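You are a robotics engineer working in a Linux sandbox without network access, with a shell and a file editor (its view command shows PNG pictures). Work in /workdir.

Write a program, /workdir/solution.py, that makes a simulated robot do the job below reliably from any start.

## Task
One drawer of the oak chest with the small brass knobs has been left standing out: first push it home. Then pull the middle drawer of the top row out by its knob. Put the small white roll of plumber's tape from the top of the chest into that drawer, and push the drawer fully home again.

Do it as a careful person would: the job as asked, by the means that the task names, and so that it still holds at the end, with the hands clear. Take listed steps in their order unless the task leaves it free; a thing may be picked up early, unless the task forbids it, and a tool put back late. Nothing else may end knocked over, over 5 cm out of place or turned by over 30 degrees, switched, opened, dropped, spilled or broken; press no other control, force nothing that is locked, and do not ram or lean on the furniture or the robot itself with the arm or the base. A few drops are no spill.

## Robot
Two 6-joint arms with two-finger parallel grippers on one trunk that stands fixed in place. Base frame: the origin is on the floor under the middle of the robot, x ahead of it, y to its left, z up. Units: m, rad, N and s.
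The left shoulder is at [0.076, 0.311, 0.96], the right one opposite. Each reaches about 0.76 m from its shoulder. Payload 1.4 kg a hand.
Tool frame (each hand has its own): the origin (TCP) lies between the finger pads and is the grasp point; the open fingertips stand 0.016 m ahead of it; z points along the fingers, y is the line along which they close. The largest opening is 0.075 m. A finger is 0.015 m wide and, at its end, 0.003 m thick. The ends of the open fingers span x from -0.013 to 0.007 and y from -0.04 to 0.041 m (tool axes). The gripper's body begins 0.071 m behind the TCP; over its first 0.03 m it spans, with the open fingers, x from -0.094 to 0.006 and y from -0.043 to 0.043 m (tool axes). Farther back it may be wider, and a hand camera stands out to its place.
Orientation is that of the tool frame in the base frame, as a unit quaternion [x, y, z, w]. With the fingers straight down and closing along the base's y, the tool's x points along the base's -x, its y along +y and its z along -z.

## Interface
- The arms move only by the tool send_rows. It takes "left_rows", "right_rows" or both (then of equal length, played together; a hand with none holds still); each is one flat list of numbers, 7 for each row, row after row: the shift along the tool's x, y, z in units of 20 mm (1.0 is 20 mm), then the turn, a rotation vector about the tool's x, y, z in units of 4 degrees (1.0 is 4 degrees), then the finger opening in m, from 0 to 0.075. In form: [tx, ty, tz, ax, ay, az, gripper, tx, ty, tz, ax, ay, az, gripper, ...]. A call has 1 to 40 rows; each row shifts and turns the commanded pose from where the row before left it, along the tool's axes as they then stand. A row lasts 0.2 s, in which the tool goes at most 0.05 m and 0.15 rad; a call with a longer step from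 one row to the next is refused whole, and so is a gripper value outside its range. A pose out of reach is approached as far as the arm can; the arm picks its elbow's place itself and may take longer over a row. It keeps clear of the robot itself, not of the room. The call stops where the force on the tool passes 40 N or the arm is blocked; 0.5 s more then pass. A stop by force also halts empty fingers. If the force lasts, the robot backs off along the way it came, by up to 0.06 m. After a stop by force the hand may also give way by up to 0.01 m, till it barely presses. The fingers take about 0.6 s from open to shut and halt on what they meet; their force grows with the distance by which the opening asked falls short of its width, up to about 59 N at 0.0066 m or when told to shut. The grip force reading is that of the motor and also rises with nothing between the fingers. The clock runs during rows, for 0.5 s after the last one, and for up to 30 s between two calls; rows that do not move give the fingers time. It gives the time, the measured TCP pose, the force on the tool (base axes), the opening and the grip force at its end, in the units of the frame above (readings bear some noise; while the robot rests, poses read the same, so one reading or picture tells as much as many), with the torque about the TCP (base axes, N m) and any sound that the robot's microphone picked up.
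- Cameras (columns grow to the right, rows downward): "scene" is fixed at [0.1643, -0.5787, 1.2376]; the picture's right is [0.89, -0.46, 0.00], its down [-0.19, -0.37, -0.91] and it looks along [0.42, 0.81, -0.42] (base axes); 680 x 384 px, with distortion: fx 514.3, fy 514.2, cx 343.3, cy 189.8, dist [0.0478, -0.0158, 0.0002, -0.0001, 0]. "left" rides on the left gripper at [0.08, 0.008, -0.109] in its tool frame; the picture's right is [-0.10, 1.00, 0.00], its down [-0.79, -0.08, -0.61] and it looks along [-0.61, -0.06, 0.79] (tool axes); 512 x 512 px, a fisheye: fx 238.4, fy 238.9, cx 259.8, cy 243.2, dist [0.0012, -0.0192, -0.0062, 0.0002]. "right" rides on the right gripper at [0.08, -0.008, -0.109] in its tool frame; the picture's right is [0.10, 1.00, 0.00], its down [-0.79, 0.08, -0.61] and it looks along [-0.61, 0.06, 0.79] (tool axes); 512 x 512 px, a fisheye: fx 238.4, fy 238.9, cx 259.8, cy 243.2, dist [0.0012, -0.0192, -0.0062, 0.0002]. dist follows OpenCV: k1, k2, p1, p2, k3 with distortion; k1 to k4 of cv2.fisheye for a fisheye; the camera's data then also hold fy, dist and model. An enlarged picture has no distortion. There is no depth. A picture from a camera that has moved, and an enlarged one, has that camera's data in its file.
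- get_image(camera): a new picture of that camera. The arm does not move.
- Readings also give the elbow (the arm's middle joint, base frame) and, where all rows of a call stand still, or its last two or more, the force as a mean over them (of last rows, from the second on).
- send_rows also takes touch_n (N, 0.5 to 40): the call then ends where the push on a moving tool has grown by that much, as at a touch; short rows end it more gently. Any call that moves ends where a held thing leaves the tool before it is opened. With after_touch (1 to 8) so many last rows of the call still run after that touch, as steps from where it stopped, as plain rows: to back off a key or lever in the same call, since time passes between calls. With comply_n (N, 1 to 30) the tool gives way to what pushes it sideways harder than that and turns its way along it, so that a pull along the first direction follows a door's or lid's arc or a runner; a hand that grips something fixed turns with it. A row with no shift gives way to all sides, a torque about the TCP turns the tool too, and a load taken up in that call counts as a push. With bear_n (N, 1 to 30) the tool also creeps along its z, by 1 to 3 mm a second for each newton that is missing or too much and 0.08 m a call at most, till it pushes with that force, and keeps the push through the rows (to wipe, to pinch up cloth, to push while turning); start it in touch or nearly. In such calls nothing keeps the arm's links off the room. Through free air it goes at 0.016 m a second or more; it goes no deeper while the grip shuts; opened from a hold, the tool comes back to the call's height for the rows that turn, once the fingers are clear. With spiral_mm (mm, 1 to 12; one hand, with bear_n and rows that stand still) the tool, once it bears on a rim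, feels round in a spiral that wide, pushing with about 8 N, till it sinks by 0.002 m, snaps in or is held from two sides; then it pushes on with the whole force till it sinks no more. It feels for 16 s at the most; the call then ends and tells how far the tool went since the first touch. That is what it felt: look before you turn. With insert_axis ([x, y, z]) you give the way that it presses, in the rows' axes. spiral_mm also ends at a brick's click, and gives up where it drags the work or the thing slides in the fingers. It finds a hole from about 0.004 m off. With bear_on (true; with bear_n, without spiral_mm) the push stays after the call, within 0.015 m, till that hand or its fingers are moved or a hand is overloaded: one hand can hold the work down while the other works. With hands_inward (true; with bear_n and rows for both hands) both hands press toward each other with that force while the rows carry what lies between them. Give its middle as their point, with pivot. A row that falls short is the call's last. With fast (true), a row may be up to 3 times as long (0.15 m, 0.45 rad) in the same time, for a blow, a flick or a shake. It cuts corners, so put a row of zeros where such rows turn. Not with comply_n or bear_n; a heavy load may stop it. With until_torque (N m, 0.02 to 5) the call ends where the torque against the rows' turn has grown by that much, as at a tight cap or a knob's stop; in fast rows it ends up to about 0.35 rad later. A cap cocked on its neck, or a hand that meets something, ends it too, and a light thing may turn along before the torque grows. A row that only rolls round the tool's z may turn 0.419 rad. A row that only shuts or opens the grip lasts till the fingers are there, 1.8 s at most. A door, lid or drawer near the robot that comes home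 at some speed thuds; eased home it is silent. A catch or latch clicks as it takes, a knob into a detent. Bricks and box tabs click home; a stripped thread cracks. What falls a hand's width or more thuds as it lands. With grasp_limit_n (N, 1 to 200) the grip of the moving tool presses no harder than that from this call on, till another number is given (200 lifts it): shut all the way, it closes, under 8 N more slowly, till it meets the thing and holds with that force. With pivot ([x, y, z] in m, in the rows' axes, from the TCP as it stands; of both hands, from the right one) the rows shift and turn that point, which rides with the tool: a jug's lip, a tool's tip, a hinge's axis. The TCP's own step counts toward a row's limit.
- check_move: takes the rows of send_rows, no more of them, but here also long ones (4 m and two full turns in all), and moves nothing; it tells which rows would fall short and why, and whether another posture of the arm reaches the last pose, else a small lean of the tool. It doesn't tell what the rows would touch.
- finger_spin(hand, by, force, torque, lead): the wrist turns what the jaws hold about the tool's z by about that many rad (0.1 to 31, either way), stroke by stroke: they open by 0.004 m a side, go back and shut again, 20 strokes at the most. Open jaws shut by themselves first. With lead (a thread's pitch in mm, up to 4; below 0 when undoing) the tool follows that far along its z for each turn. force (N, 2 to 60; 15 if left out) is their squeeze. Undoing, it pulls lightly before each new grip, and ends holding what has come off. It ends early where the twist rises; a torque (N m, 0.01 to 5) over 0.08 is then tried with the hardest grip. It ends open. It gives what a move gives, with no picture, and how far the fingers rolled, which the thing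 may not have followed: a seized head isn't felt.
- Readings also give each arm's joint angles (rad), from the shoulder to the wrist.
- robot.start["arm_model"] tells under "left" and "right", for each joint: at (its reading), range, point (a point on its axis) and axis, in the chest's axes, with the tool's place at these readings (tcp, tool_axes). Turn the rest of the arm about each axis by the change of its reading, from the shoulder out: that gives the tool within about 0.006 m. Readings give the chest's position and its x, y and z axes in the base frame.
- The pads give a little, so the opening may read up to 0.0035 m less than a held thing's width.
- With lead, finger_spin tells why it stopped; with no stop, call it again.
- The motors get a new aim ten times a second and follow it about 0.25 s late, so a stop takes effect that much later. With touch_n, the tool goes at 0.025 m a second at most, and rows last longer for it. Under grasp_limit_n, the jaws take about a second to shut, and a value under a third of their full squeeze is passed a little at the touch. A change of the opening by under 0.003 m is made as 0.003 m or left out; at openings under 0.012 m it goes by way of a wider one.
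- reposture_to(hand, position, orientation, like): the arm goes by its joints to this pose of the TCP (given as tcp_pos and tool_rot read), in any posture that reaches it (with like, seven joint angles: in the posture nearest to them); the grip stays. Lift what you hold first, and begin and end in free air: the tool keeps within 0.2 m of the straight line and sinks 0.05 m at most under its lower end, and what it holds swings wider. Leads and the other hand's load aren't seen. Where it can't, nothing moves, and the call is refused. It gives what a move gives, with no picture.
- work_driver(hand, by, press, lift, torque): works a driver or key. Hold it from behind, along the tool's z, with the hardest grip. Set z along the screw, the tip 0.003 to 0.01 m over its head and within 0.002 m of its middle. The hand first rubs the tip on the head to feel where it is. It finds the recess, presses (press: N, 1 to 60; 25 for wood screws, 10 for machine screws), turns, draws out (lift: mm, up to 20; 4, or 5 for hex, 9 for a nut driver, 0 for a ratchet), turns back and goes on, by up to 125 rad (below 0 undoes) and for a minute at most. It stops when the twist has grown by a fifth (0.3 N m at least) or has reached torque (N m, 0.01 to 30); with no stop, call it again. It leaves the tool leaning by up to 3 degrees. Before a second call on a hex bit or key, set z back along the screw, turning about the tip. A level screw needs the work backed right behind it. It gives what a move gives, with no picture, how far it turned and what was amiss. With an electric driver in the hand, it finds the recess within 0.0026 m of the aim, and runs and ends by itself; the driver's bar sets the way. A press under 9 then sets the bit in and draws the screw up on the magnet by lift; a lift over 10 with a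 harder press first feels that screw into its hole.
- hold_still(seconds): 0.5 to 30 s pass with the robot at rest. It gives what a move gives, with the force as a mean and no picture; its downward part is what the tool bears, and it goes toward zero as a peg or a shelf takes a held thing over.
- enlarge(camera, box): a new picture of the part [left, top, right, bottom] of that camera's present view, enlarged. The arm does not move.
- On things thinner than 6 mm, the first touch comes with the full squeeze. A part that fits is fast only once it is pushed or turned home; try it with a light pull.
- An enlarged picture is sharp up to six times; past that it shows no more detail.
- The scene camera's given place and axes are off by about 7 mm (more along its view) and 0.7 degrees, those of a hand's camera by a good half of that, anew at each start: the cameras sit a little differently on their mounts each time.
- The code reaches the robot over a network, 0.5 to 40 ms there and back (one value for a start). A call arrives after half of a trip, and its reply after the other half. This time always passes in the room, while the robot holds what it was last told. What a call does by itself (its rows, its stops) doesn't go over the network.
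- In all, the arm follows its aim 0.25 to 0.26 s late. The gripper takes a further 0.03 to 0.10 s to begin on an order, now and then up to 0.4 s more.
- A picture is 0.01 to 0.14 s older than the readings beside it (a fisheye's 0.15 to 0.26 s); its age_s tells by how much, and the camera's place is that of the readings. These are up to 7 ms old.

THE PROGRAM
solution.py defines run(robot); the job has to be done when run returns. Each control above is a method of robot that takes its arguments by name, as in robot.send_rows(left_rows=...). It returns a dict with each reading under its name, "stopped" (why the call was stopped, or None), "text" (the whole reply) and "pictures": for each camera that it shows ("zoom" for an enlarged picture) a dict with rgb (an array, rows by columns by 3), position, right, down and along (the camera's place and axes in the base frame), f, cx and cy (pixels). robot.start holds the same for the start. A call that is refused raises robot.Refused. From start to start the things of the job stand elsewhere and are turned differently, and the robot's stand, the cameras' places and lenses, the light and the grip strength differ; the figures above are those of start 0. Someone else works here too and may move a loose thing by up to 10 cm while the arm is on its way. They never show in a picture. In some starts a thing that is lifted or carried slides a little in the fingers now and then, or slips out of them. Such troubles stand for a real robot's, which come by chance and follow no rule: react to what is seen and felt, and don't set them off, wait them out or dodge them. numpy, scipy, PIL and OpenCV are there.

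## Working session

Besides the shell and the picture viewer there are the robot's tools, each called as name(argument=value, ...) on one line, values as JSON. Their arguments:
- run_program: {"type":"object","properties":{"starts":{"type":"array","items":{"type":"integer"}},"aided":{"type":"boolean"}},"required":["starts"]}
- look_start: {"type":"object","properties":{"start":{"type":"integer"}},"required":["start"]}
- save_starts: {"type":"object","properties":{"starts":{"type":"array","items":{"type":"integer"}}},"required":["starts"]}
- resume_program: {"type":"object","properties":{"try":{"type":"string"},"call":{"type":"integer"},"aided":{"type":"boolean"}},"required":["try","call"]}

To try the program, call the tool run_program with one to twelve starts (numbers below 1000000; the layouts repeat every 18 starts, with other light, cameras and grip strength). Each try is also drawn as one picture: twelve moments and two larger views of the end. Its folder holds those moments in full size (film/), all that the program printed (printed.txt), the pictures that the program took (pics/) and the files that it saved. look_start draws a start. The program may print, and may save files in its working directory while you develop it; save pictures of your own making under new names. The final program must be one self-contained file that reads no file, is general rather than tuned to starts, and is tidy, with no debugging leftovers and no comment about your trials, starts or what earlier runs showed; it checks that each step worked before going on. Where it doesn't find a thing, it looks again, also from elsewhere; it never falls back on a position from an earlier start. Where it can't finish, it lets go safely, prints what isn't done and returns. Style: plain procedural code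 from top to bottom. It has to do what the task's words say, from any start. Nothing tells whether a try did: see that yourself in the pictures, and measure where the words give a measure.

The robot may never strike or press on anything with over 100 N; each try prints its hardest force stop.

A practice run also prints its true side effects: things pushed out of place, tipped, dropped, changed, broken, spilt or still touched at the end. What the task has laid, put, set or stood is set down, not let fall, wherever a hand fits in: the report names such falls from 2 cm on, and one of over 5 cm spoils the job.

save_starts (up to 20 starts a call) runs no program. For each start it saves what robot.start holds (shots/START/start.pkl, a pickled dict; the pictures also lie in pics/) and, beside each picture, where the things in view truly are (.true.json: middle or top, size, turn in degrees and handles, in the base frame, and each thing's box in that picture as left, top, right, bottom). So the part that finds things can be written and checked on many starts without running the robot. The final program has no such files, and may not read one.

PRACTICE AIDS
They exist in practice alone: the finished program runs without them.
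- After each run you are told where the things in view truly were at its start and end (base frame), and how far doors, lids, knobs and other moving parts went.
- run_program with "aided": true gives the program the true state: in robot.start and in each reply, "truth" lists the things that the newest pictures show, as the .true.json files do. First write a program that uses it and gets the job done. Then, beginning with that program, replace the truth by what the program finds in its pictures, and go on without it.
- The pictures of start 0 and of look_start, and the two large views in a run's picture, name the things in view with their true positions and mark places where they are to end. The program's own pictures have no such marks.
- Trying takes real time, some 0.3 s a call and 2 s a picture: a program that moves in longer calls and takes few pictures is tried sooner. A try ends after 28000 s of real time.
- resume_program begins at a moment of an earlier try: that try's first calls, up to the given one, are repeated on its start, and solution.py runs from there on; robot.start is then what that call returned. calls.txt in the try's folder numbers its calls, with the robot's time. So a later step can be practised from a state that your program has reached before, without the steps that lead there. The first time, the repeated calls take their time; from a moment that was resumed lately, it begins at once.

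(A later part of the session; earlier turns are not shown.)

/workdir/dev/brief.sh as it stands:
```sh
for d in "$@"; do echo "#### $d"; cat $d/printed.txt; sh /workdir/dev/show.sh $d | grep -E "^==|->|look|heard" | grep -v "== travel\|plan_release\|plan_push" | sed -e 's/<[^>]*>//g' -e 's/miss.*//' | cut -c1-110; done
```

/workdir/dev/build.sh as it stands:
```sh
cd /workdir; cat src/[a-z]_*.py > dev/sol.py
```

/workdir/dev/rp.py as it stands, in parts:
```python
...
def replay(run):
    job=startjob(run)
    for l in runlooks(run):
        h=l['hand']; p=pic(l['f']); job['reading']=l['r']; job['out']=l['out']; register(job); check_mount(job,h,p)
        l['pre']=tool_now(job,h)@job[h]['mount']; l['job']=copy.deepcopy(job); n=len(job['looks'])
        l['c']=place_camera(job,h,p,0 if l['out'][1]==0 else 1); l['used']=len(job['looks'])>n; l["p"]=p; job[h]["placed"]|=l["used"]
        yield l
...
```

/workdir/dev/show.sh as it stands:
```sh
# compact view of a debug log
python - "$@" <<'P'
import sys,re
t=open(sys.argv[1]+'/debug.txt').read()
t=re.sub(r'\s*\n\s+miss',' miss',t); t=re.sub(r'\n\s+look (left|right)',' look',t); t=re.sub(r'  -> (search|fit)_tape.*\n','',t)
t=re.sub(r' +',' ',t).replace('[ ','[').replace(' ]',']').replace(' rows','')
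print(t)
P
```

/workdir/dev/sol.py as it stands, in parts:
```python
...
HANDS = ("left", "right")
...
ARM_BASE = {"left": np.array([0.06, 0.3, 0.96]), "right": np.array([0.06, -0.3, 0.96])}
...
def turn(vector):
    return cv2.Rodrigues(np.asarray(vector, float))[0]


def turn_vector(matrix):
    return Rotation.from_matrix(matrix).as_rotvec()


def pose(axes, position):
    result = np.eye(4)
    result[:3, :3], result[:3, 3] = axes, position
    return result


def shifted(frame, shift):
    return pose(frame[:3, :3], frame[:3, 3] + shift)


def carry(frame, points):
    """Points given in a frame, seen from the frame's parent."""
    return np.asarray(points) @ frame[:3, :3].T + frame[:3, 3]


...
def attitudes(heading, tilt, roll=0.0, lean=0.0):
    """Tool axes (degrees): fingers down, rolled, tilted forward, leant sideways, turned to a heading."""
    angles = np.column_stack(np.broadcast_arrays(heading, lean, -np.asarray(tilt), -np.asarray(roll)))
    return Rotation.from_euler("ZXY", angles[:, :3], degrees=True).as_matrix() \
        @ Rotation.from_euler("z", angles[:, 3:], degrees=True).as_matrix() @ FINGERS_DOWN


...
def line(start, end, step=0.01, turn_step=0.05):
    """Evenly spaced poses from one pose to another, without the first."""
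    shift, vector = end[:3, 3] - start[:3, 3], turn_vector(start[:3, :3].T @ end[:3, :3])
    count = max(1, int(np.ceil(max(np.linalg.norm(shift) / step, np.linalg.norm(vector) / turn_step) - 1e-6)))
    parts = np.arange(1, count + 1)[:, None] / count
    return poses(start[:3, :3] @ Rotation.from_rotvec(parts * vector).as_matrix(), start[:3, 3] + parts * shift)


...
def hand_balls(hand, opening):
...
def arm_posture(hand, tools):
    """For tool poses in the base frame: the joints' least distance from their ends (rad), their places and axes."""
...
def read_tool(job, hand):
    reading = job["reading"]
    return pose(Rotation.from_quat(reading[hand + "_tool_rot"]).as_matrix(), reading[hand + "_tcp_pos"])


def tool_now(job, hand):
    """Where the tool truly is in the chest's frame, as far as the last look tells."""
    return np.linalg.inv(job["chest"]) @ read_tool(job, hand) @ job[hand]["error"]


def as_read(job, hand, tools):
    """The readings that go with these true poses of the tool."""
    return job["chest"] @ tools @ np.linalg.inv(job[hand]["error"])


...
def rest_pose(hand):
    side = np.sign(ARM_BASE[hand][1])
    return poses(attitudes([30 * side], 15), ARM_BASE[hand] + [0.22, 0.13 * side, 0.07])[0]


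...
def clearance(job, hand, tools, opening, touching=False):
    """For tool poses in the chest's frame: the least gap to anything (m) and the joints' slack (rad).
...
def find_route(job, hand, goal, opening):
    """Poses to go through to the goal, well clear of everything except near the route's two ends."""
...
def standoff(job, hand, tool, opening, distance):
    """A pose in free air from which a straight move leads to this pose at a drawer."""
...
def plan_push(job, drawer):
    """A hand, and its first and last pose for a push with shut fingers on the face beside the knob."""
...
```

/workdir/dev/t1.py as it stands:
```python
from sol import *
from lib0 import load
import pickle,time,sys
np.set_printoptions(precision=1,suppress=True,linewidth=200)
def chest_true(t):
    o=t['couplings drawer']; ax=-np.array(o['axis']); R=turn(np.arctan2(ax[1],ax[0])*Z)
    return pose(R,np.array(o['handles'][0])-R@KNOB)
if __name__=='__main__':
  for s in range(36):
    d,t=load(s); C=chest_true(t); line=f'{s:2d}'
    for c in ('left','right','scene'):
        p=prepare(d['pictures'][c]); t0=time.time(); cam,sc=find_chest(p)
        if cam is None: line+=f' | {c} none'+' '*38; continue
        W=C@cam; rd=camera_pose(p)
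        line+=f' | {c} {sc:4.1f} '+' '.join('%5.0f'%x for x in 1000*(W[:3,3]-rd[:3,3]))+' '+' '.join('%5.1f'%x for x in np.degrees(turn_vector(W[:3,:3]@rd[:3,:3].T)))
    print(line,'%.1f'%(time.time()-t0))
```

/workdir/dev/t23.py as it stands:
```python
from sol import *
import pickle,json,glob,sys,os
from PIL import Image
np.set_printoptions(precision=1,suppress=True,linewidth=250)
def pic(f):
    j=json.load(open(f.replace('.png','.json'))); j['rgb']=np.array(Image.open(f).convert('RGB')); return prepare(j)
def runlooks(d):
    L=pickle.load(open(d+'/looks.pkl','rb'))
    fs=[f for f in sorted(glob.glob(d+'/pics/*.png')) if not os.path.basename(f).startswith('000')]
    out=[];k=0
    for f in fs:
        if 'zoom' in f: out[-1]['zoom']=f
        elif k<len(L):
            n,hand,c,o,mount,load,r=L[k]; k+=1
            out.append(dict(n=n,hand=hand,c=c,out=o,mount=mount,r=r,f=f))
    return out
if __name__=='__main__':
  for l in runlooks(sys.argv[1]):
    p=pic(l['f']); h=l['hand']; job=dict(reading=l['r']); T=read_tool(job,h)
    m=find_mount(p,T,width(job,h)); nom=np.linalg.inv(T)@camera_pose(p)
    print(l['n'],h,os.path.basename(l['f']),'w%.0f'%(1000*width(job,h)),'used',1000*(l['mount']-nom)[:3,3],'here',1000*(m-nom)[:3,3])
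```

View /workdir/runs/018_start61/film.png

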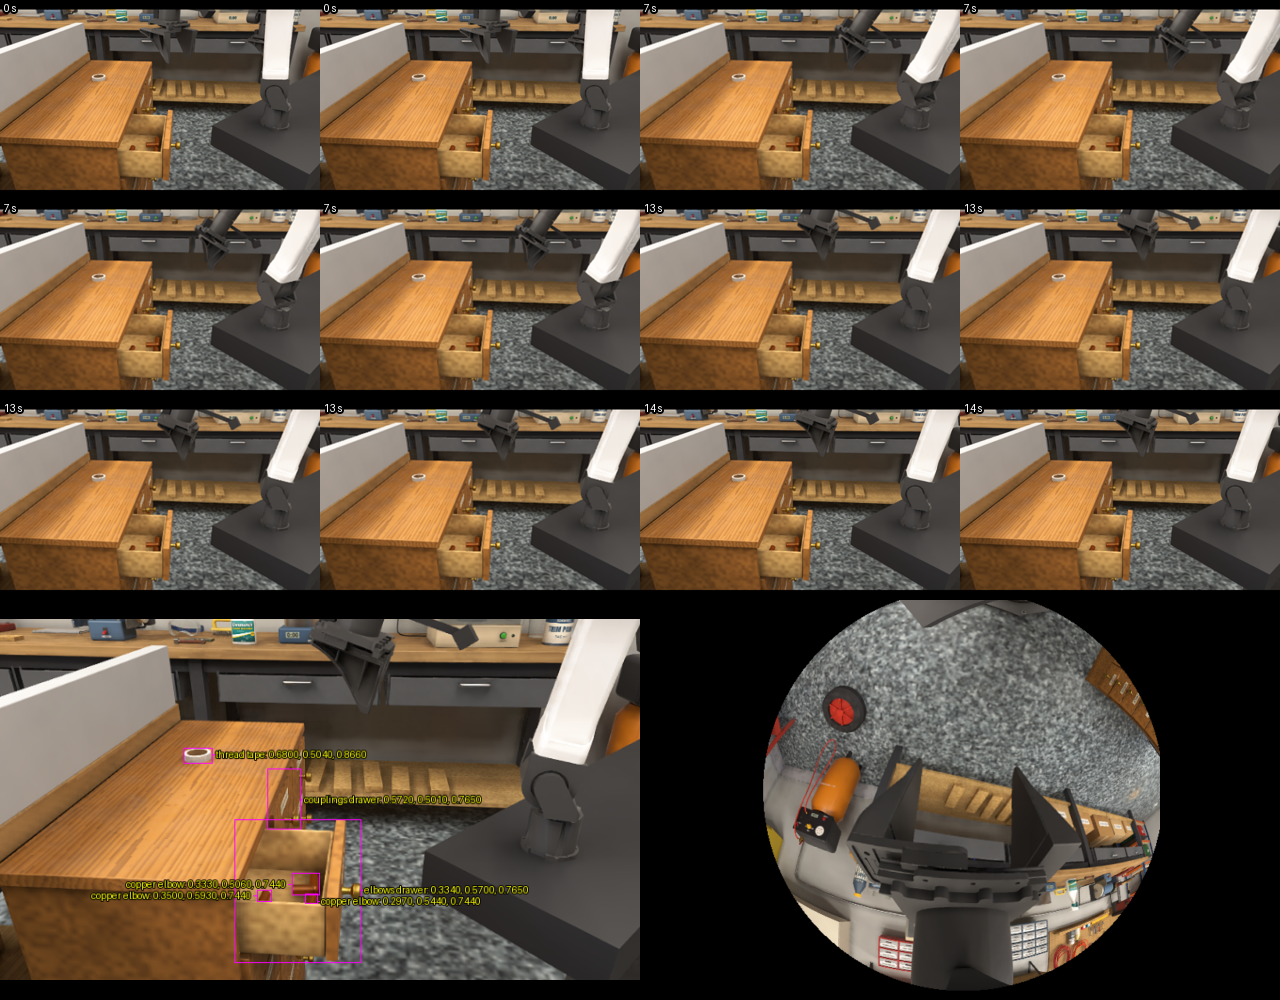

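```bash
cd /workdir; cat dev/debug.py; cat dev/rp.py; cat dev/t16.py; cat dev/ed.py; cat dev/probe2.py | head -60; cat dev/mkprobe.py
```

```text
# ---- development logging only
import pickle as _pk
np.set_printoptions(precision=1, suppress=True, linewidth=220)
_L = {'truth': {}, 'n': 0, 'looks': [], 'f': None}
def _log(*a):
    if _L['f'] is None: _L['f'] = open('debug.txt', 'w')
    print(*a, file=_L['f'], flush=True)
def _true_chest():
    o = _L['truth'].get('couplings drawer')
    if o is None: return None
    ax = -np.array(o['axis']); R = turn(np.arctan2(ax[1], ax[0]) * Z)
    return pose(R, np.array(o['handles'][0]) - R @ (KNOB - o['now'] * X))
def _truth(r):
    o = ''
    for t in r.get('truth') or []: _L['truth'][t['name']] = t
    for t in r.get('truth') or []:
        if t['name'] == 'thread tape' and _true_chest() is not None: o += f" TAPE {1000*local(_true_chest(), t['centre'])} tilt {t.get('tilt')}"
        if t['name'] in ('elbows drawer', 'couplings drawer'): o += f" {t['name'][:3]} {t['now']}"
    return o
def _d(T):
    if isinstance(T, np.ndarray) and T.shape == (4, 4):
        return '<%s h%.0f t%.0f r%.0f>' % (1000 * T[:3, 3], np.degrees(np.arctan2(-T[0, 1], T[1, 1])), np.degrees(np.arccos(-T[2, 2])), np.degrees(np.arcsin(T[2, 1])))
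    if isinstance(T, np.ndarray) and T.shape == (3,): return str(1000 * T)
    if isinstance(T, tuple): return ' '.join(_d(x) for x in T)
    if isinstance(T, dict): return ''
    if isinstance(T, float): return '%.4f' % T
    return str(T)[:60]
class _Robot:
    def __init__(s, r): s.r = r; s.start = r.start; s.Refused = r.Refused; _log('start', _truth(r.start))
    def __getattr__(s, name):
        def f(**k):
            r = getattr(s.r, name)(**k); _L['n'] += 1
            if name != 'send_rows': _log(f"  #{_L['n']} {name}", _truth(r))
            return r
        return f
def _wrap(name):
    g = globals(); f = g[name]
    def w(*a, **k):
        if name in _BIG: _log('==', name, _d(a))
        r = f(*a, **k)
        if r is not None: _log('  ->', name, _d(r))
        return r
    g[name] = w
_BIG = 'push_home pull_out put_tape_away drag_nearer take_tape set_into_drawer let_go travel'.split()
for _n in _BIG + 'find_open_drawer measure_drawer plan_push plan_pull find_tape look_closely plan_release plan_grasp plan_drag search_tape fit_tape'.split():
    if _n in globals(): _wrap(_n)
_send = send
def send(job, hand, rows, **o):
    ok = _send(job, hand, rows, **o); r = job['reading']
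    extra = [l for l in r['text'].split('\n') if not l.startswith(('left_', 'right_', 'time_s', 'chest ', 'truth')) and 'joints allow' not in l]
    _log(f"  #{_L['n']} {r['time_s']} {hand[0]} {len(rows)} rows {_d(tool_now(job, hand))} w{1000*width(job, hand):.1f} F{np.array(r[hand+'_contact_force'])}", r['stopped'] or '', str(extra)[:300] if extra else '')
    return ok
_mv = move
def move(job, hand, goals, speed):
    ok = _mv(job, hand, goals, speed)
    if len(goals): _log('        miss', pose_miss(tool_now(job, hand), goals[-1], np.repeat([1e-3, 0.01745], 3)), 'slack %.2f' % arm_posture(hand, read_tool(job, hand)[None])[0][0])
    return ok
_pc = place_camera
def place_camera(job, hand, picture, loose=None):
    pre = tool_now(job, hand); n = len(job['looks']); c = _pc(job, hand, picture, loose)
    _log('     look', hand, 'labels', (label_support(picture, c, job['out']) > 0.6).sum(), 'used' if len(job['looks']) > n else 'UNUSED', pose_miss(tool_now(job, hand), pre, np.repeat([1e-3, 0.01745], 3)))
    _L['looks'].append((_L['n'], hand, c, job['out'].copy(), job[hand]['mount'], job[hand]['load'], {k: v for k, v in job['reading'].items() if k != 'pictures'}))
    _pk.dump(_L['looks'], open('looks.pkl', 'wb'))
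    return c
_run = run
def run(robot):
    _run(_Robot(robot))
# replay of a run's looks through the present place_camera
from t23 import *
import sol,copy
from lib0 import load
def startjob(run):
    import re
    ps={h:pic(f'{run}/pics/000_{h}.png') for h in HANDS}; r={'pictures':ps}
    d=load(int(run.split('start')[1])%18)[0]
    for h in HANDS:
        M=np.linalg.inv(read_tool(dict(reading=d),h))@camera_pose(d['pictures'][h])
        l=[l for l in runlooks(run) if l['hand']==h]
        if l: M=np.linalg.inv(read_tool(dict(reading=l[0]['r']),h))@camera_pose(pic(l[0]['f']))
        T=camera_pose(ps[h])@np.linalg.inv(M); r.update({h+'_tcp_pos':T[:3,3],h+'_tool_rot':Rotation.from_matrix(T[:3,:3]).as_quat(),h+'_gripper_width':0.075})
    job={"reading":r,"chest":np.eye(4),"out":np.zeros(18),"looks":[],"busy":None}
    for h in HANDS: job[h]={"error":np.eye(4),"lead":np.zeros(6),"strain":np.zeros(6),"load":None,"opening":OPEN,"placed":False}
    survey(job); return job
def replay(run):
    job=startjob(run)
    for l in runlooks(run):
        h=l['hand']; p=pic(l['f']); job['reading']=l['r']; job['out']=l['out']; register(job); check_mount(job,h,p)
        l['pre']=tool_now(job,h)@job[h]['mount']; l['job']=copy.deepcopy(job); n=len(job['looks'])
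        l['c']=place_camera(job,h,p,0 if l['out'][1]==0 else 1); l['used']=len(job['looks'])>n; l["p"]=p; job[h]["placed"]|=l["used"]
        yield l
if __name__=='__main__':
    from ov import draw
    ims=[]
    for l in replay(sys.argv[1]):
        print(l['n'],l['hand'],l['used'],(label_support(l['p'],l['c'],l['out'])>0.6).sum(),pose_miss(l['c'],l['pre'],np.repeat([1e-3,0.01745],3)))
        if str(l['n']) in sys.argv[2:]:
            p=l['p']; im=cv2.resize(p['rgb'],None,fx=1.5,fy=1.5,interpolation=cv2.INTER_CUBIC); draw(im,p,l['c'],l['out'],s=1.5); cv2.putText(im,str(l['n']),(5,20),0,0.7,(0,255,0),2)
            for u in white_spots(p): cv2.circle(im,tuple(int(1.5*x) for x in u),4,(255,0,255),2)
            ims.append(im[:480])
    while len(ims)%2: ims.append(ims[0]*0)
    if ims: Image.fromarray(np.vstack([np.hstack(ims[i:i+2]) for i in range(0,len(ims),2)])).save('/tmp/m.png')
from mk import *
import time,sys
np.set_printoptions(precision=3,suppress=True,linewidth=250)
def desc(T):
    z=T[:3,2]; return 'h%.0f t%.0f yz%.0f'%(np.degrees(np.arctan2(-T[0,1],T[1,1])),np.degrees(np.arccos(-z[2])),np.degrees(np.arcsin(T[2,1])))
def cl(job,h,T,o,t=True):
    g,s=clearance(job,h,T[None],o,t); return '(%.0f,%.2f)'%(1000*g[0],s[0])
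for s in map(int,sys.argv[1:]) if sys.argv[1:] else range(18):
    job,tape=mk(s); job['out'][0]=0.12; t0=time.time()
    h,a,b=plan_push(job,0); o=f'{s:2d} push {h[0]} {desc(a)} {cl(job,h,a,0)}'; job['out'][0]=0; job['busy']=h
    for _ in range(2):
        h,g,far=plan_pull(job)
        if far-job['out'][1]>0.015: o+=f' | pull {h[0]} {desc(g)} {far:.3f} {cl(job,h,g,0.05)}'; job['out'][1]=far-0.003; job['busy']=h
    h,T=plan_grasp(job,tape)
    try:
        if h is None:
            h,T,sh=plan_drag(job,tape); o+=f' | drag {h[0]} {desc(T)} {cl(job,h,T,0)} {tape[:2]}+{sh[:2]}'; tape=tape+sh; job['busy']=h; h,T=plan_grasp(job,tape)
        o+=f' | grasp {h[0]} {desc(T)} {cl(job,h,T,OPEN)}'; job['busy']=h
        R,m=plan_release(job,h,held(T,tape)); o+=f' | rel {desc(R)} {cl(job,h,R,0.06,False)} {m:.2f}'
    except Exception as e: o+=' !! '+str(e)
    h,a,b=plan_push(job,1); o+=f' | push {h[0]} {desc(a)} {cl(job,h,a,0)}'
    print(o,'%.0fs'%(time.time()-t0),flush=True)
def sub(p,a,b):
    p='/workdir/src/'+p; s=open(p).read(); assert s.count(a)==1,(p,a,s.count(a)); open(p,'w').write(s.replace(a,b))
def fn(p,name,new):
    p='/workdir/src/'+p; s=open(p).read(); a=s.index('def '+name+'('); b=s.find('\n\n\n',a); b=len(s)-1 if b<0 else b
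    open(p,'w').write(s[:a]+new.strip('\n')+s[b:])

def run(robot):
    import re
    job=dict(reading=robot.start)
    def row(a,b):
        s=np.linalg.inv(a)@b; return [*s[:3,3]/0.02,*np.degrees(turn_vector(s[:3,:3]))/4,0.03]
    for h,y,he,ti,le,z in [('right',-0.1,0,60,0,0.768),('right',-0.1,20,55,0,0.768),('right',-0.1,0,45,0,0.768),('right',-0.1,0,70,0,0.785),('left',-0.1,0,60,0,0.768),('left',-0.1,-20,45,0,0.768),('left',-0.1,-20,50,-30,0.768),('left',-0.1,-20,50,-45,0.768),
                         ('left',-0.1,-160,0,0,0.768),('left',-0.1,-170,0,0,0.768),('left',-0.1,-170,5,0,0.768),('left',-0.1,-170,0,-15,0.768),('left',-0.1,-170,0,-30,0.768),('left',-0.1,-170,10,15,0.768),('left',-0.1,-90,30,0,0.768),('right',-0.1,90,30,0,0.768),('right',-0.1,45,40,0,0.805),('left',-0.1,-45,30,0,0.805),('left',-0.1,0,20,0,0.805)]:
        T0=read_tool(job,h); T=pose(attitudes([he],ti,lean=le)[0],[0.37,y,z]); P=[T0,*line(T0,shifted(T,0.2*Z),1,0.9),T]; n0=len(P)
        if h=='left': 
            pass
        P+=[shifted(T,-0.004*k*X) for k in range(1,41-n0+1)]
        rows=[float(v) for a,b in zip(P[:-1],P[1:]) for v in row(a,b)]
        if h=='left' and job['reading']['right_tcp_pos'][1]>-0.3:
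            job['reading']=robot.send_rows(right_rows=[0,-1.8,0,0,0,0,0.075]*10)
        t=robot.check_move(**{h+'_rows':rows})['text']
        m=re.search(r'rows? (\d+)',t); o=''
        if m:
            t_=P[int(m.group(1))]; b=hand_balls(h,0.03); Q=carry(t_,b[:,:3]); g=box_gaps(Q,STAND)-b[:,3]; i=g.argmin(); sl,pl,ax=arm_posture(h,t_[None]); A=arm_balls(pl,ax)[0]; ga=box_gaps(A,STAND)-0.036
            o=f'x {t_[0,3]:.3f} hand {1000*g[i]:.0f} {b[i].round(3)} at {Q[i].round(3)} arm {1000*ga.min():.0f} #{ga.argmin()} slack {sl[0]:.2f}'
        print(h,he,ti,le,o,'|',t[:200].replace('\n',' '))
from rp import *
import base64
for l in replay('../runs/016_start39'):
    if l['n']==57: job=l['job']; break
job['reading']=None; job['busy']='right'
open('../solution.py','w').write(open('sol.py').read()+'''
def run(robot):
    import pickle,base64
    np.set_printoptions(precision=1,suppress=True,linewidth=200)
    job=pickle.loads(base64.b64decode(%r)); job.update(robot=robot,reading=robot.start); h='right'; register(job)
    A=tool_now(job,h); B=shifted(A,[0.0155,0.054,-0.016]); P=np.array([0.14,-0.045,0.865])
    def see(name):
        s=look_closely(job,h,*look(job,h,MIDDLE),P); r=job['reading']; print(name,1000*tool_now(job,h)[:3,3],'seen',None if s is None else 1000*s,r[h+'_joint angles'],r[h+'_contact_force'])
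    see('A')
    for name,T,d in [('B',B,0*X),('B+x',B,0.03*X),('B-x',B,-0.03*X),('A+x',A,0.03*X),('A-x',A,-0.03*X),('A+z',A,0.03*Z)]:
        if d.any(): move(job,h,[shifted(T,d)],0.05)
        move(job,h,[T],0.05); see(name)
    for k in [1,2,3,4,3,2,1,0]:
        move(job,h,[shifted(A,0.005*k*X)],0.05); see('step %%d'%%k)
    robot.hold_still(seconds=3); see('still')
'''%base64.b64encode(pickle.dumps(job)).decode())
```

```bash
cd /workdir; grep -l "out of reach" runs/*/debug.txt; grep -h "out of reach" runs/01[4-8]*/debug.txt | cut -c1-260 | head -20; sh dev/brief.sh runs/018_start59 runs/018_start66 runs/018_start67
```

```text
runs/011_start1/debug.txt
runs/013_start7/debug.txt
runs/014_start37/debug.txt
runs/018_start61/debug.txt
  #39 71.7 r 8 rows <[-157.3    1.   769.1] h168 t45 r44> w23.0 F[ 8.3 -4.5 -1.4]  ["right hand out of reach, approached as far as the arm can: row 8 (row 8: the arm would meet the robot's body; short by 0.004 m and 0.017 rad)"]
  #40 72.9 r 3 rows <[-160.4    1.1  769.2] h168 t45 r44> w23.0 F[ 7.5 -6.  -1.2]  ["right hand out of reach, approached as far as the arm can: row 3 (row 3: the arm would meet the robot's body; short by 0.003 m and 0.017 rad)"]
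  #41 73.6 r 2 rows <[-160.5    1.1  769.2] h168 t45 r44> w23.0 F[ 7.7 -6.3 -0.6]  ["right hand out of reach, approached as far as the arm can: row 1 (row 1: the arm would meet the robot's body; short by 0.007 m and 0.035 rad)"]
  #42 74.4 r 2 rows <[-160.5    1.1  769.2] h168 t45 r44> w23.0 F[ 6.8 -5.   0. ]  ["right hand out of reach, approached as far as the arm can: row 1 (row 1: the arm would meet the robot's body; short by 0.003 m and 0.017 rad)"]
  #61 113.3 l 4 rows <[-157.7   -6.7  765.7] h-180 t14 r-14> w22.4 F[ 5.8  6.7 -3.7]  ["left hand out of reach, approached as far as the arm can: row 4 (row 4: the arm would meet the robot's body; short by 0.004 m and 0.017 rad)"]
  #62 114.0 l 4 rows <[-157.7   -6.7  765.7] h-180 t14 r-14> w22.4 F[ 6.   6.7 -2.5]  ["left hand out of reach, approached as far as the arm can: row 1 (row 1: the arm would meet the robot's body; short by 0.003 m and 0.017 rad)"]
  #63 114.8 l 4 rows <[-157.8   -6.7  765.7] h-180 t14 r-14> w22.4 F[ 5.9  7.1 -3. ]  ["left hand out of reach, approached as far as the arm can: row 1 (row 1: the arm would meet the robot's body; short by 0.003 m and 0.017 rad)"]
  #79 148.5 l 5 rows <[-159.7   -2.1  768.5] h-180 t2 r1> w23.5 F[ 7.   5.7 -4.9]  ["left hand out of reach, approached as far as the arm can: row 5 (row 5: the arm would meet the robot's body; short by 0.003 m and 0.017 rad)"]
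  #80 149.2 l 5 rows <[-159.7   -2.1  768.5] h-180 t2 r1> w23.5 F[ 7.2  3.8 -5.6]  ["left hand out of reach, approached as far as the arm can: row 1 (row 1: the arm would meet the robot's body; short by 0.003 m and 0.017 rad)"]
  #81 150.0 l 5 rows <[-159.7   -2.1  768.5] h-180 t2 r1> w23.5 F[ 4.8  4.4 -6.1]  ["left hand out of reach, approached as far as the arm can: row 1 (row 1: the arm would meet the robot's body; short by 0.003 m and 0.017 rad)"]
  #6 9.5 l 14 rows <[-212.1  121.9  948. ] h-7 t40 r-6> w0.0 F[ 3.3 -0.8  2.7]  ["left hand out of reach, approached as far as the arm can: row 4 (row 4: the arm would meet the robot's body; short by 0.014 m and 0.035 rad)"]
  #7 10.4 l 10 rows <[-212.1  122.   948. ] h-7 t40 r-6> w0.0 F[ 1.4 -0.7  2. ]  ["left hand out of reach, approached as far as the arm can: row 1 (row 1: the arm would meet the robot's body; short by 0.031 m and 0.087 rad)"]
  #8 11.3 l 10 rows <[-212.1  121.9  948. ] h-7 t40 r-6> w0.0 F[ 1.5 -0.9  1.9]  ["left hand out of reach, approached as far as the arm can: row 1 (row 1: the arm would meet the robot's body; short by 0.031 m and 0.087 rad)"]
#### runs/018_start59
 #5 get_image look labels 15 used [2.1 2. 1.5 -0.1 0.2 -0.1]
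 #6 get_image look labels 15 used [-0. 0. 0. -0. 0. 0.]
 -> find_open_drawer 0
== push_home 0
 #11 get_image look labels 8 used [0.4 1.1 -0.7 -0.3 0.1 -0.]
 #20 36.4 r 8  w0.0 F[-15.2 -2.6 4.2] ['heard: thud'] 
 #25 get_image look labels 5 used [0.5 -0.8 -1.1 -0.2 0.1 -0.]
 #28 get_image look labels 9 used [1. -1. 1.2 0.1 -0.1 -0.2]
 -> measure_drawer 0.0000
== pull_out 
 -> plan_pull right  0.1817
 #31 get_image look labels 11 used [-0.8 1.3 -0.5 -0. 0. 0.2]
 #35 get_image look labels 6 used [-0.1 -0.3 -0.3 -0. -0. -0.1]
 #43 get_image look labels 9 used [-0.5 0.3 -0.4 0. -0. 0.]
 -> measure_drawer 0.1853
== put_tape_away 
 #44 get_image look labels 9 used [-0.2 0.1 -0.1 0. -0. 0.]
 #47 get_image look labels 3 used [-0.5 1.2 0.8 -0. -0. -0.]
 -> look_closely [67.7 156.8 859.3]
 -> find_tape [67.7 156.8 860.]
 -> plan_grasp left 
== take_tape left  [67.7 156.8 860.]
 #54 get_image look labels 11 used [-3.3 -1.7 0.2 0.1 0.1 -0.2]
 #57 get_image look labels 4 used [0.6 3.5 0.8 0.2 -0.3 0.3]
 -> look_closely [67.1 157.5 859.7]
 #63 get_image look labels 1 used [0.3 -0.8 -0.8 -0.1 -0.1 -0.1]
 -> look_closely [67.9 157.3 858.4]
 -> take_tape True
== set_into_drawer left
== let_go left 0.0600
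 -> set_into_drawer True
 #88 get_image look labels 1 used [1.4 -0.1 0.1 0. -0.2 0.2]
 -> look_closely [-48.7 19. 738.3]
 -> find_tape [-48.7 19. 736.]
== push_home 1
 #92 get_image look labels 10 used [-0.2 -0.3 -0.2 0.1 0. -0.1]
 #100 165.4 l 8  w0.0 F[-8.6 1. -0.9] ['heard: thud'] 
 #104 get_image look labels 10 used [1.1 0.3 -0.4 0.1 0.1 0.]
 -> measure_drawer 0.0001
#### runs/018_start66
 #5 get_image look labels 15 used [1. -0.1 2.4 -0.1 -0.1 0.]
 #6 get_image look labels 15 used [0. -0. 0.1 -0. 0. 0.]
 -> find_open_drawer 0
== push_home 0
 #9 get_image look labels 6 used [-1. -0.7 -1.4 -0. 0.2 0.]
 #20 38.5 r 8  w0.0 F[-11.9 -5.8 3.] ['heard: thud'] 
 #24 get_image look labels 4 used [-0.7 -0.7 -0.8 -0. -0. -0.]
 #27 get_image look labels 6 used [-0.8 0.3 -0.1 -0. 0. 0.1]
 -> measure_drawer 0.0002
== pull_out 
 -> plan_pull right  0.1900
 #31 get_image look labels 9 used [-0.5 0.5 0.3 0. 0. 0.]
 #37 get_image look labels 6 used [-0.5 -0.1 -0.4 -0. -0. -0.]
 #47 get_image look labels 8 used [-0.3 0.3 -0.5 -0.1 0. -0.1]
 -> measure_drawer 0.1910
== put_tape_away 
 #48 get_image look labels 8 used [-0.1 0.1 -0.1 -0. -0. -0.]
 #51 get_image look labels 4 used [-1.4 0.6 0.1 0. -0.1 0.]
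 -> look_closely [112. 131.6 859.9]
 -> find_tape [112. 131.6 860.]
 -> plan_grasp None None
== drag_nearer [112. 131.6 860.]
 -> plan_drag left  [-56.1 22. 0.]
 #58 get_image look labels 8 used [-2.7 -2.1 -0.2 -0.2 -0. 0.1]
 #61 get_image look labels 0 UNUSED [0. 0. 0. 0. 0. 0.]
 -> look_closely [112.3 132.2 857.1]
 #64 get_image look labels 0 UNUSED [0. 0. 0. 0. 0. 0.]
 -> look_closely [106.6 135.2 865.6]
 #74 get_image look labels 0 UNUSED [0. 0. 0. 0. 0. 0.]
 -> look_closely [59.5 148.4 858.]
 -> find_tape [59.5 148.4 860.]
 -> plan_grasp left 
== take_tape left  [59.5 148.4 860.]
 #78 get_image look labels 2 used [-0.3 1.2 0.1 -0. -0.1 0.]
 -> look_closely [60.1 149.7 858.2]
 #81 get_image look labels 0 UNUSED [0. 0. 0. 0. 0. 0.]
 -> look_closely [57.2 155. 862.9]
 -> take_tape True
== set_into_drawer left
== let_go left 0.0600
 -> set_into_drawer True
 #104 get_image look labels 1 used [1.1 0. -0.1 0.1 -0.1 0.1]
 -> look_closely [-58.1 16.9 735.6]
 -> find_tape [-58.1 16.9 736.]
== push_home 1
 #108 get_image look labels 8 used [-2.1 -0.7 -0.1 -0.1 0.1 -0.2]
 #122 get_image look labels 7 used [-0. -0.2 0.1 0. 0.1 -0.]
 -> measure_drawer 0.0000
#### runs/018_start67
 #2 get_image look labels 15 used [-0.1 -1.1 2.4 0. 0.1 -0.]
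 #3 get_image look labels 15 used [0.1 -0.1 -0. 0. 0. 0.]
 -> find_open_drawer 0
== push_home 0
 #7 get_image look labels 9 used [0.3 0.1 -2.9 -0.4 -0. 0.5]
 #21 get_image look labels 5 used [0.8 -0.6 -0.8 -0.2 0.1 -0.1]
 #24 get_image look labels 11 used [-1.7 0.9 0.3 0. -0.1 0.1]
 -> measure_drawer 0.0001
== pull_out 
 -> plan_pull right  0.1900
 #26 get_image look labels 11 used [-0.4 1. 0.6 0.1 -0.1 0.1]
 #32 get_image look labels 6 used [-0.5 1.3 -0.1 0.1 -0. 0.2]
 #39 get_image look labels 12 used [-0.1 -0.4 -0.5 -0. -0. -0.]
 -> measure_drawer 0.1908
== put_tape_away 
 #40 get_image look labels 12 used [0. -0.1 -0.1 -0. 0. -0.]
 #43 get_image look labels 3 used [0.5 1.3 -0. 0.1 -0. -0.1]
 -> look_closely [149. -77.2 859.4]
 -> find_tape [149. -77.2 860.]
 -> plan_grasp None None
== drag_nearer [149. -77.2 860.]
 -> plan_drag right  [-108.6 -25. 0.]
 #47 get_image look labels 0 UNUSED [0. 0. 0. 0. 0. 0.]
 -> look_closely [148.6 -75.8 856.]
 #53 get_image look labels 0 UNUSED [0. 0. 0. 0. 0. 0.]
 -> look_closely [149.5 -75.7 857.9]
 #67 get_image look labels 3 used [-3.1 -0.1 2.4 0.3 -2.3 0.5]
 -> look_closely [51.8 -98. 859.8]
 -> find_tape [51.8 -98. 860.]
 -> plan_grasp right 
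== take_tape right  [51.8 -98. 860.]
 #71 get_image look labels 4 used [0. -0.6 -0.5 0.1 0.1 -0.1]
 -> look_closely [54.4 -98.7 858.7]
 #74 get_image look labels 1 used [-0.1 1.1 -0.5 0.1 0.2 -0.]
 -> look_closely [54.3 -98.9 858.3]
 -> take_tape True
== set_into_drawer right
== let_go right 0.0600
 -> set_into_drawer True
 #103 get_image look labels 1 UNUSED [0. 0. 0. 0. 0. 0.]
 -> look_closely [-71. -20.1 737.7]
 -> find_tape [-71. -20.1 736.]
== push_home 1
 #107 get_image look labels 9 used [0. 0.1 -0. -0.1 -0. -0.]
 #118 194.1 r 8  w0.0 F[-15.2 -1.1 2.2] ['heard: thud'] 
 #123 get_image look labels 8 used [0.2 -0.1 -0.7 0.1 0.1 0.]
 #126 get_image look labels 18 used [-0. 0.3 -0.2 0. 0.1 0.]
 -> measure_drawer 0.0001
```

```bash
cd /workdir/dev; cat mk.py; cat > t41.py <<'E'
from rp import *
np.set_printoptions(precision=3,suppress=True,linewidth=200)
for l in replay('../runs/018_start61'): pass
job=l['job']; job['busy']='left'; h='left'; job['out'][0]=0.12
print(job['chest'])
A=tool_now(job,h)
T=pose(attitudes([-7],40,lean=0)[0],[-0.2121,0.1219,0.948])
hh,first,last=plan_push(job,0); first=shifted(first,-0.008*X); G=standoff(job,h,first,0,0.04); print(G[:3,3])
route=find_route(job,h,G,0.075); print(len(route))
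here=A
for g in route:
    for t in line(here,g,0.03,0.11):
        r=as_read(job,h,t); sl,pl,ax=arm_posture(h,r[None]); b=hand_balls(h,0); Q=carry(r,b[:,:3])
        sh,el=pl[0,1],pl[0,2]
        cam=carry(r,[0.085,0.008,-0.118])
        u=np.clip((Q-sh)@(el-sh)/np.sum((el-sh)**2),0,1); d=np.linalg.norm(Q-sh-u[:,None]*(el-sh),axis=1)-b[:,3]
        print(t[:3,3],'tcp',r[:3,3],'cam',cam-ARM_BASE[h],'sh',sh-ARM_BASE[h],'el',el-ARM_BASE[h],'d %.3f'%d.min(),b[d.argmin()],u[d.argmin()].round(2),'gap',clearance(job,h,t[None],0.075))
    here=g
E
python t41.py
```

```text
from sol import *
from lib0 import load
from t1 import chest_true
def mk(s,parked=True):
    d,t=load(s); C=chest_true(t); r=dict(d)
    if parked:
        for h in HANDS:
            side=np.sign(ARM_BASE[h][1]); T=poses(attitudes([30*side],15),ARM_BASE[h]+[0.22,0.17*side,0.07])[0]
            r[h+'_tcp_pos']=T[:3,3]; r[h+'_tool_rot']=Rotation.from_matrix(T[:3,:3]).as_quat()
    tape=local(C,t['thread tape']['centre']); tape[2]=TOP_Z
    return dict(chest=C,reading=r,out=np.zeros(18),busy='left',left=dict(error=np.eye(4),load=None,lead=np.zeros(6),opening=OPEN),right=dict(error=np.eye(4),load=None,lead=np.zeros(6),opening=OPEN)),tape
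[[ 0.709 -0.705  0.     0.497]
 [ 0.705  0.709  0.     0.426]
 [ 0.     0.     1.     0.   ]
 [ 0.     0.     0.     1.   ]]
[-0.16   0.306  0.815]
2
[-0.231  0.051  0.966] tcp [0.298 0.302 0.96 ] cam [ 0.137 -0.087  0.056] sh [ 0.02  -0.003  0.   ] el [-0.073  0.011  0.247] d 0.138 [ 0.085  0.008 -0.118  0.016] 0.03 gap (array([0.13]), array([0.521]))
[-0.224  0.078  0.958] tcp [0.285 0.325 0.953] cam [ 0.116 -0.057  0.043] sh [ 0.02  -0.001  0.   ] el [-0.105  0.005  0.232] d 0.103 [ 0.085  0.008 -0.118  0.016] 0.0 gap (array([0.116]), array([0.399]))
[-0.217  0.104  0.95 ] tcp [0.271 0.349 0.945] cam [ 0.095 -0.027  0.03 ] sh [0.02  0.002 0.   ] el [-0.133 -0.013  0.215] d 0.070 [ 0.085  0.008 -0.118  0.016] 0.0 gap (array([0.103]), array([0.293]))
[-0.21   0.131  0.942] tcp [0.258 0.372 0.937] cam [0.076 0.003 0.016] sh [0.019 0.006 0.   ] el [-0.149 -0.044  0.197] d 0.043 [ 0.085  0.008 -0.118  0.016] 0.0 gap (array([0.09]), array([0.209]))
[-0.203  0.157  0.934] tcp [0.244 0.396 0.929] cam [0.057 0.034 0.002] sh [0.017 0.01  0.   ] el [-0.146 -0.084  0.185] d 0.030 [ 0.085  0.008 -0.118  0.016] 0.0 gap (array([0.077]), array([0.16]))
[-0.196  0.184  0.926] tcp [0.231 0.419 0.921] cam [ 0.038  0.066 -0.012] sh [0.014 0.014 0.   ] el [-0.121 -0.119  0.184] d 0.042 [ 0.085  0.008 -0.118  0.016] 0.0 gap (array([0.065]), array([0.153]))
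[-0.189  0.21   0.918] tcp [0.217 0.443 0.913] cam [ 0.021  0.098 -0.026] sh [0.01  0.017 0.   ] el [-0.082 -0.134  0.196] d 0.069 [ 0.085  0.008 -0.118  0.016] 0.0 gap (array([0.062]), array([0.191]))
[-0.183  0.237  0.91 ] tcp [0.204 0.466 0.906] cam [ 0.004  0.13  -0.04 ] sh [0.007 0.019 0.   ] el [-0.043 -0.122  0.218] d 0.102 [ 0.085  0.008 -0.118  0.016] 0.0 gap (array([0.049]), array([0.268]))
[-0.176  0.263  0.902] tcp [0.19  0.49  0.898] cam [-0.012  0.162 -0.053] sh [0.004 0.02  0.   ] el [-0.016 -0.087  0.24 ] d 0.136 [-0.003 -0.034 -0.079  0.011] 0.0 gap (array([0.038]), array([0.308]))
[-0.169  0.289  0.894] tcp [0.177 0.513 0.89 ] cam [-0.028  0.194 -0.067] sh [0.001 0.02  0.   ] el [-0.002 -0.04   0.257] d 0.153 [-0.003 -0.034 -0.079  0.011] 0.0 gap (array([0.04]), array([0.185]))
[-0.162  0.316  0.886] tcp [0.163 0.536 0.882] cam [-0.042  0.227 -0.081] sh [-0.001  0.02   0.   ] el [-0.     0.011  0.264] d 0.174 [-0.003 -0.034 -0.079  0.011] 0.0 gap (array([0.041]), array([0.093]))
[-0.161  0.312  0.862] tcp [0.166 0.535 0.859] cam [-0.038  0.219 -0.115] sh [-0.001  0.02   0.   ] el [-0.001  0.015  0.264] d 0.164 [-0.044  0.    -0.18   0.03 ] 0.09 gap (array([0.023]), array([0.068]))
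[-0.161  0.309  0.839] tcp [0.169 0.533 0.835] cam [-0.032  0.21  -0.149] sh [-0.002  0.02   0.   ] el [-0.003  0.032  0.264] d 0.150 [-0.044  0.    -0.18   0.03 ] 0.01 gap (array([0.012]), array([0.047]))
[-0.16   0.306  0.815] tcp [0.172 0.532 0.812] cam [-0.026  0.203 -0.183] sh [-0.002  0.02   0.   ] el [-0.007  0.073  0.259] d 0.140 [-0.044  0.    -0.18   0.03 ] 0.0 gap (array([0.01]), array([0.029]))
```

```bash
cd /workdir; sh dev/build.sh; cat > dev/probe3.py <<'E'

def run(robot):
    import re,pickle
    job=dict(reading=robot.start); rng=np.random.default_rng(1); out=[]
    def row(a,b):
        s=np.linalg.inv(a)@b; return [*s[:3,3]/0.02,*np.degrees(turn_vector(s[:3,:3]))/4,0.075]
    for h in HANDS:
        P=[read_tool(job,h),*line(read_tool(job,h),rest_pose(h),0.03,0.1)]
        job['reading']=robot.send_rows(**{h+'_rows':[float(v) for a,b in zip(P[:-1],P[1:]) for v in row(a,b)]})
    while len(out)<300:
        h=HANDS[rng.integers(2)]; T0=read_tool(job,h)
        az=rng.uniform(-70,70); A=attitudes([az+rng.uniform(-100,100)],rng.uniform(-10,75),lean=rng.uniform(-25,25))[0]
        d=turn(np.radians(az)*Z)@X; T=pose(A,ARM_BASE[h]+rng.uniform(0.28,0.33)*d+rng.uniform(-0.2,0.12)*Z)
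        P=[T0,*line(T0,T,0.1,0.4)]; n0=len(P)
        P+=[shifted(T,-0.007*k*d) for k in range(1,41-n0+1)]; P=np.array(P)
        sl,pl,ax=arm_posture(h,P)
        if sl[:n0+2].min()<0.03: continue
        r=robot.check_move(**{h+'_rows':[float(v) for a,b in zip(P[:-1],P[1:]) for v in row(a,b)]})
        if not out: print({k:v for k,v in r.items()})
        out.append((h,P,r['text']))
    pickle.dump(out,open('probe.pkl','wb'))
E
cp solution.py /tmp/sol_log18.py; cat dev/sol.py dev/probe3.py > solution.py
```

```text
(no output)
```

run_program(starts=[61], aided=true)

```text
start 61: the program ran to its end; ended at 13 s after 302 calls; force stops 0; side effects: none; picture: runs/019_start61/film.png
truly, at the start (base frame, m): elbows drawer middle [0.334, 0.57, 0.765], slid to 0.12 (shut 0.0, open 0.2); couplings drawer middle [0.572, 0.501, 0.765], slid to 0.0 (shut 0.0, open 0.2); thread tape middle [0.68, 0.504, 0.866], turned -163.0 degrees; copper elbow middle [0.333, 0.506, 0.744], turned -39.0 degrees; copper elbow middle [0.297, 0.544, 0.744], turned -53.0 degrees; copper elbow middle [0.253, 0.579, 0.744], turned -38.0 degrees; copper elbow middle [0.35, 0.593, 0.744], turned -50.0 degrees; copper elbow middle [0.308, 0.635, 0.744], turned -60.0 degrees; hinges drawer middle [0.418, 0.655, 0.655], slid to 0.0 (shut 0.0, open 0.2)
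truly, at the end (base frame, m): elbows drawer middle [0.334, 0.57, 0.765], slid to 0.12 (shut 0.0, open 0.2); couplings drawer middle [0.572, 0.501, 0.765], slid to 0.0 (shut 0.0, open 0.2); thread tape middle [0.68, 0.504, 0.866], turned -163.0 degrees; copper elbow middle [0.333, 0.506, 0.744], turned -39.0 degrees; copper elbow middle [0.297, 0.544, 0.744], turned -53.0 degrees; copper elbow middle [0.253, 0.579, 0.744], turned -38.0 degrees; copper elbow middle [0.35, 0.593, 0.744], turned -50.0 degrees; copper elbow middle [0.308, 0.635, 0.744], turned -60.0 degrees
truly, parts that move: elbows drawer slides from 0 (shut) to 200 (open) mm: 120 at the start, 120 to 120 on the way, 120 at the end; couplings drawer slides from 0 (shut) to 200 (open) mm: 0 at the start, 0 to 0 on the way, 0 at the end; hinges drawer slides from 0 (shut) to 200 (open) mm: 0 at the start, 0 to 0 on the way, 0 at the end
{'stopped': None, 'text': "right hand would fall short: row 30, 31, 32, 33, 34, 35, 36, 37, 38, 39, 40 (row 30: the arm would meet the robot's body; short by 0.008 m and 0.0 rad; no clear posture reaches the last pose from here)", 'right hand would fall short': "row 30, 31, 32, 33, 34, 35, 36, 37, 38, 39, 40 (row 30: the arm would meet the robot's body; short by 0.008 m and 0.0 rad; no clear posture reaches the last pose from here)", 'truth': [{'name': 'elbows drawer', 'centre': [0.334, 0.57, 0.765], 'handles': [[0.243, 0.479, 0.768]], 'moves': 'slides', 'axis': [-0.71, -0.71, 0.0], 'now': 0.12, 'shut_open': [0.0, 0.2]}, {'name': 'couplings drawer', 'centre': [0.572, 0.501, 0.765], 'handles': [[0.481, 0.411, 0.768]], 'moves': 'slides', 'axis': [-0.71, -0.71, 0.0], 'now': 0.0, 'shut_open': [0.0, 0.2]}, {'name': 'thread tape', 'centre': [0.68, 0.504, 0.866], 'size': [0.052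, 0.052, 0.013], 'yaw': -163.0, 'tilt': 0, 'foot_top_z': [0.86, 0.873]}, {'name': 'copper elbow', 'centre': [0.333, 0.506, 0.744], 'size': [0.043, 0.043, 0.015], 'yaw': -39.0, 'tilt': 0, 'foot_top_z': [0.736, 0.751]}, {'name': 'copper elbow', 'centre': [0.297, 0.544, 0.744], 'size': [0.043, 0.043, 0.015], 'yaw': -53.0, 'tilt': 0, 'foot_top_z': [0.736, 0.751]}, {'name': 'copper elbow', 'centre': [0.253, 0.579, 0.744], 'size': [0.043, 0.043, 0.015], 'yaw': -38.0, 'tilt': 0, 'foot_top_z': [0.736, 0.751]}, {'name': 'copper elbow', 'centre': [0.35, 0.593, 0.744], 'size': [0.043, 0.043, 0.015], 'yaw': -50.0, 'tilt': 0, 'foot_top_z': [0.736, 0.751]}, {'name': 'copper elbow', 'centre': [0.308, 0.635, 0.744], 'size': [0.043, 0.043, 0.015], 'yaw': -60.0, 'tilt': 0, 'foot_top_z': [0.736, 0.751]}], 'pictures': {}}
```

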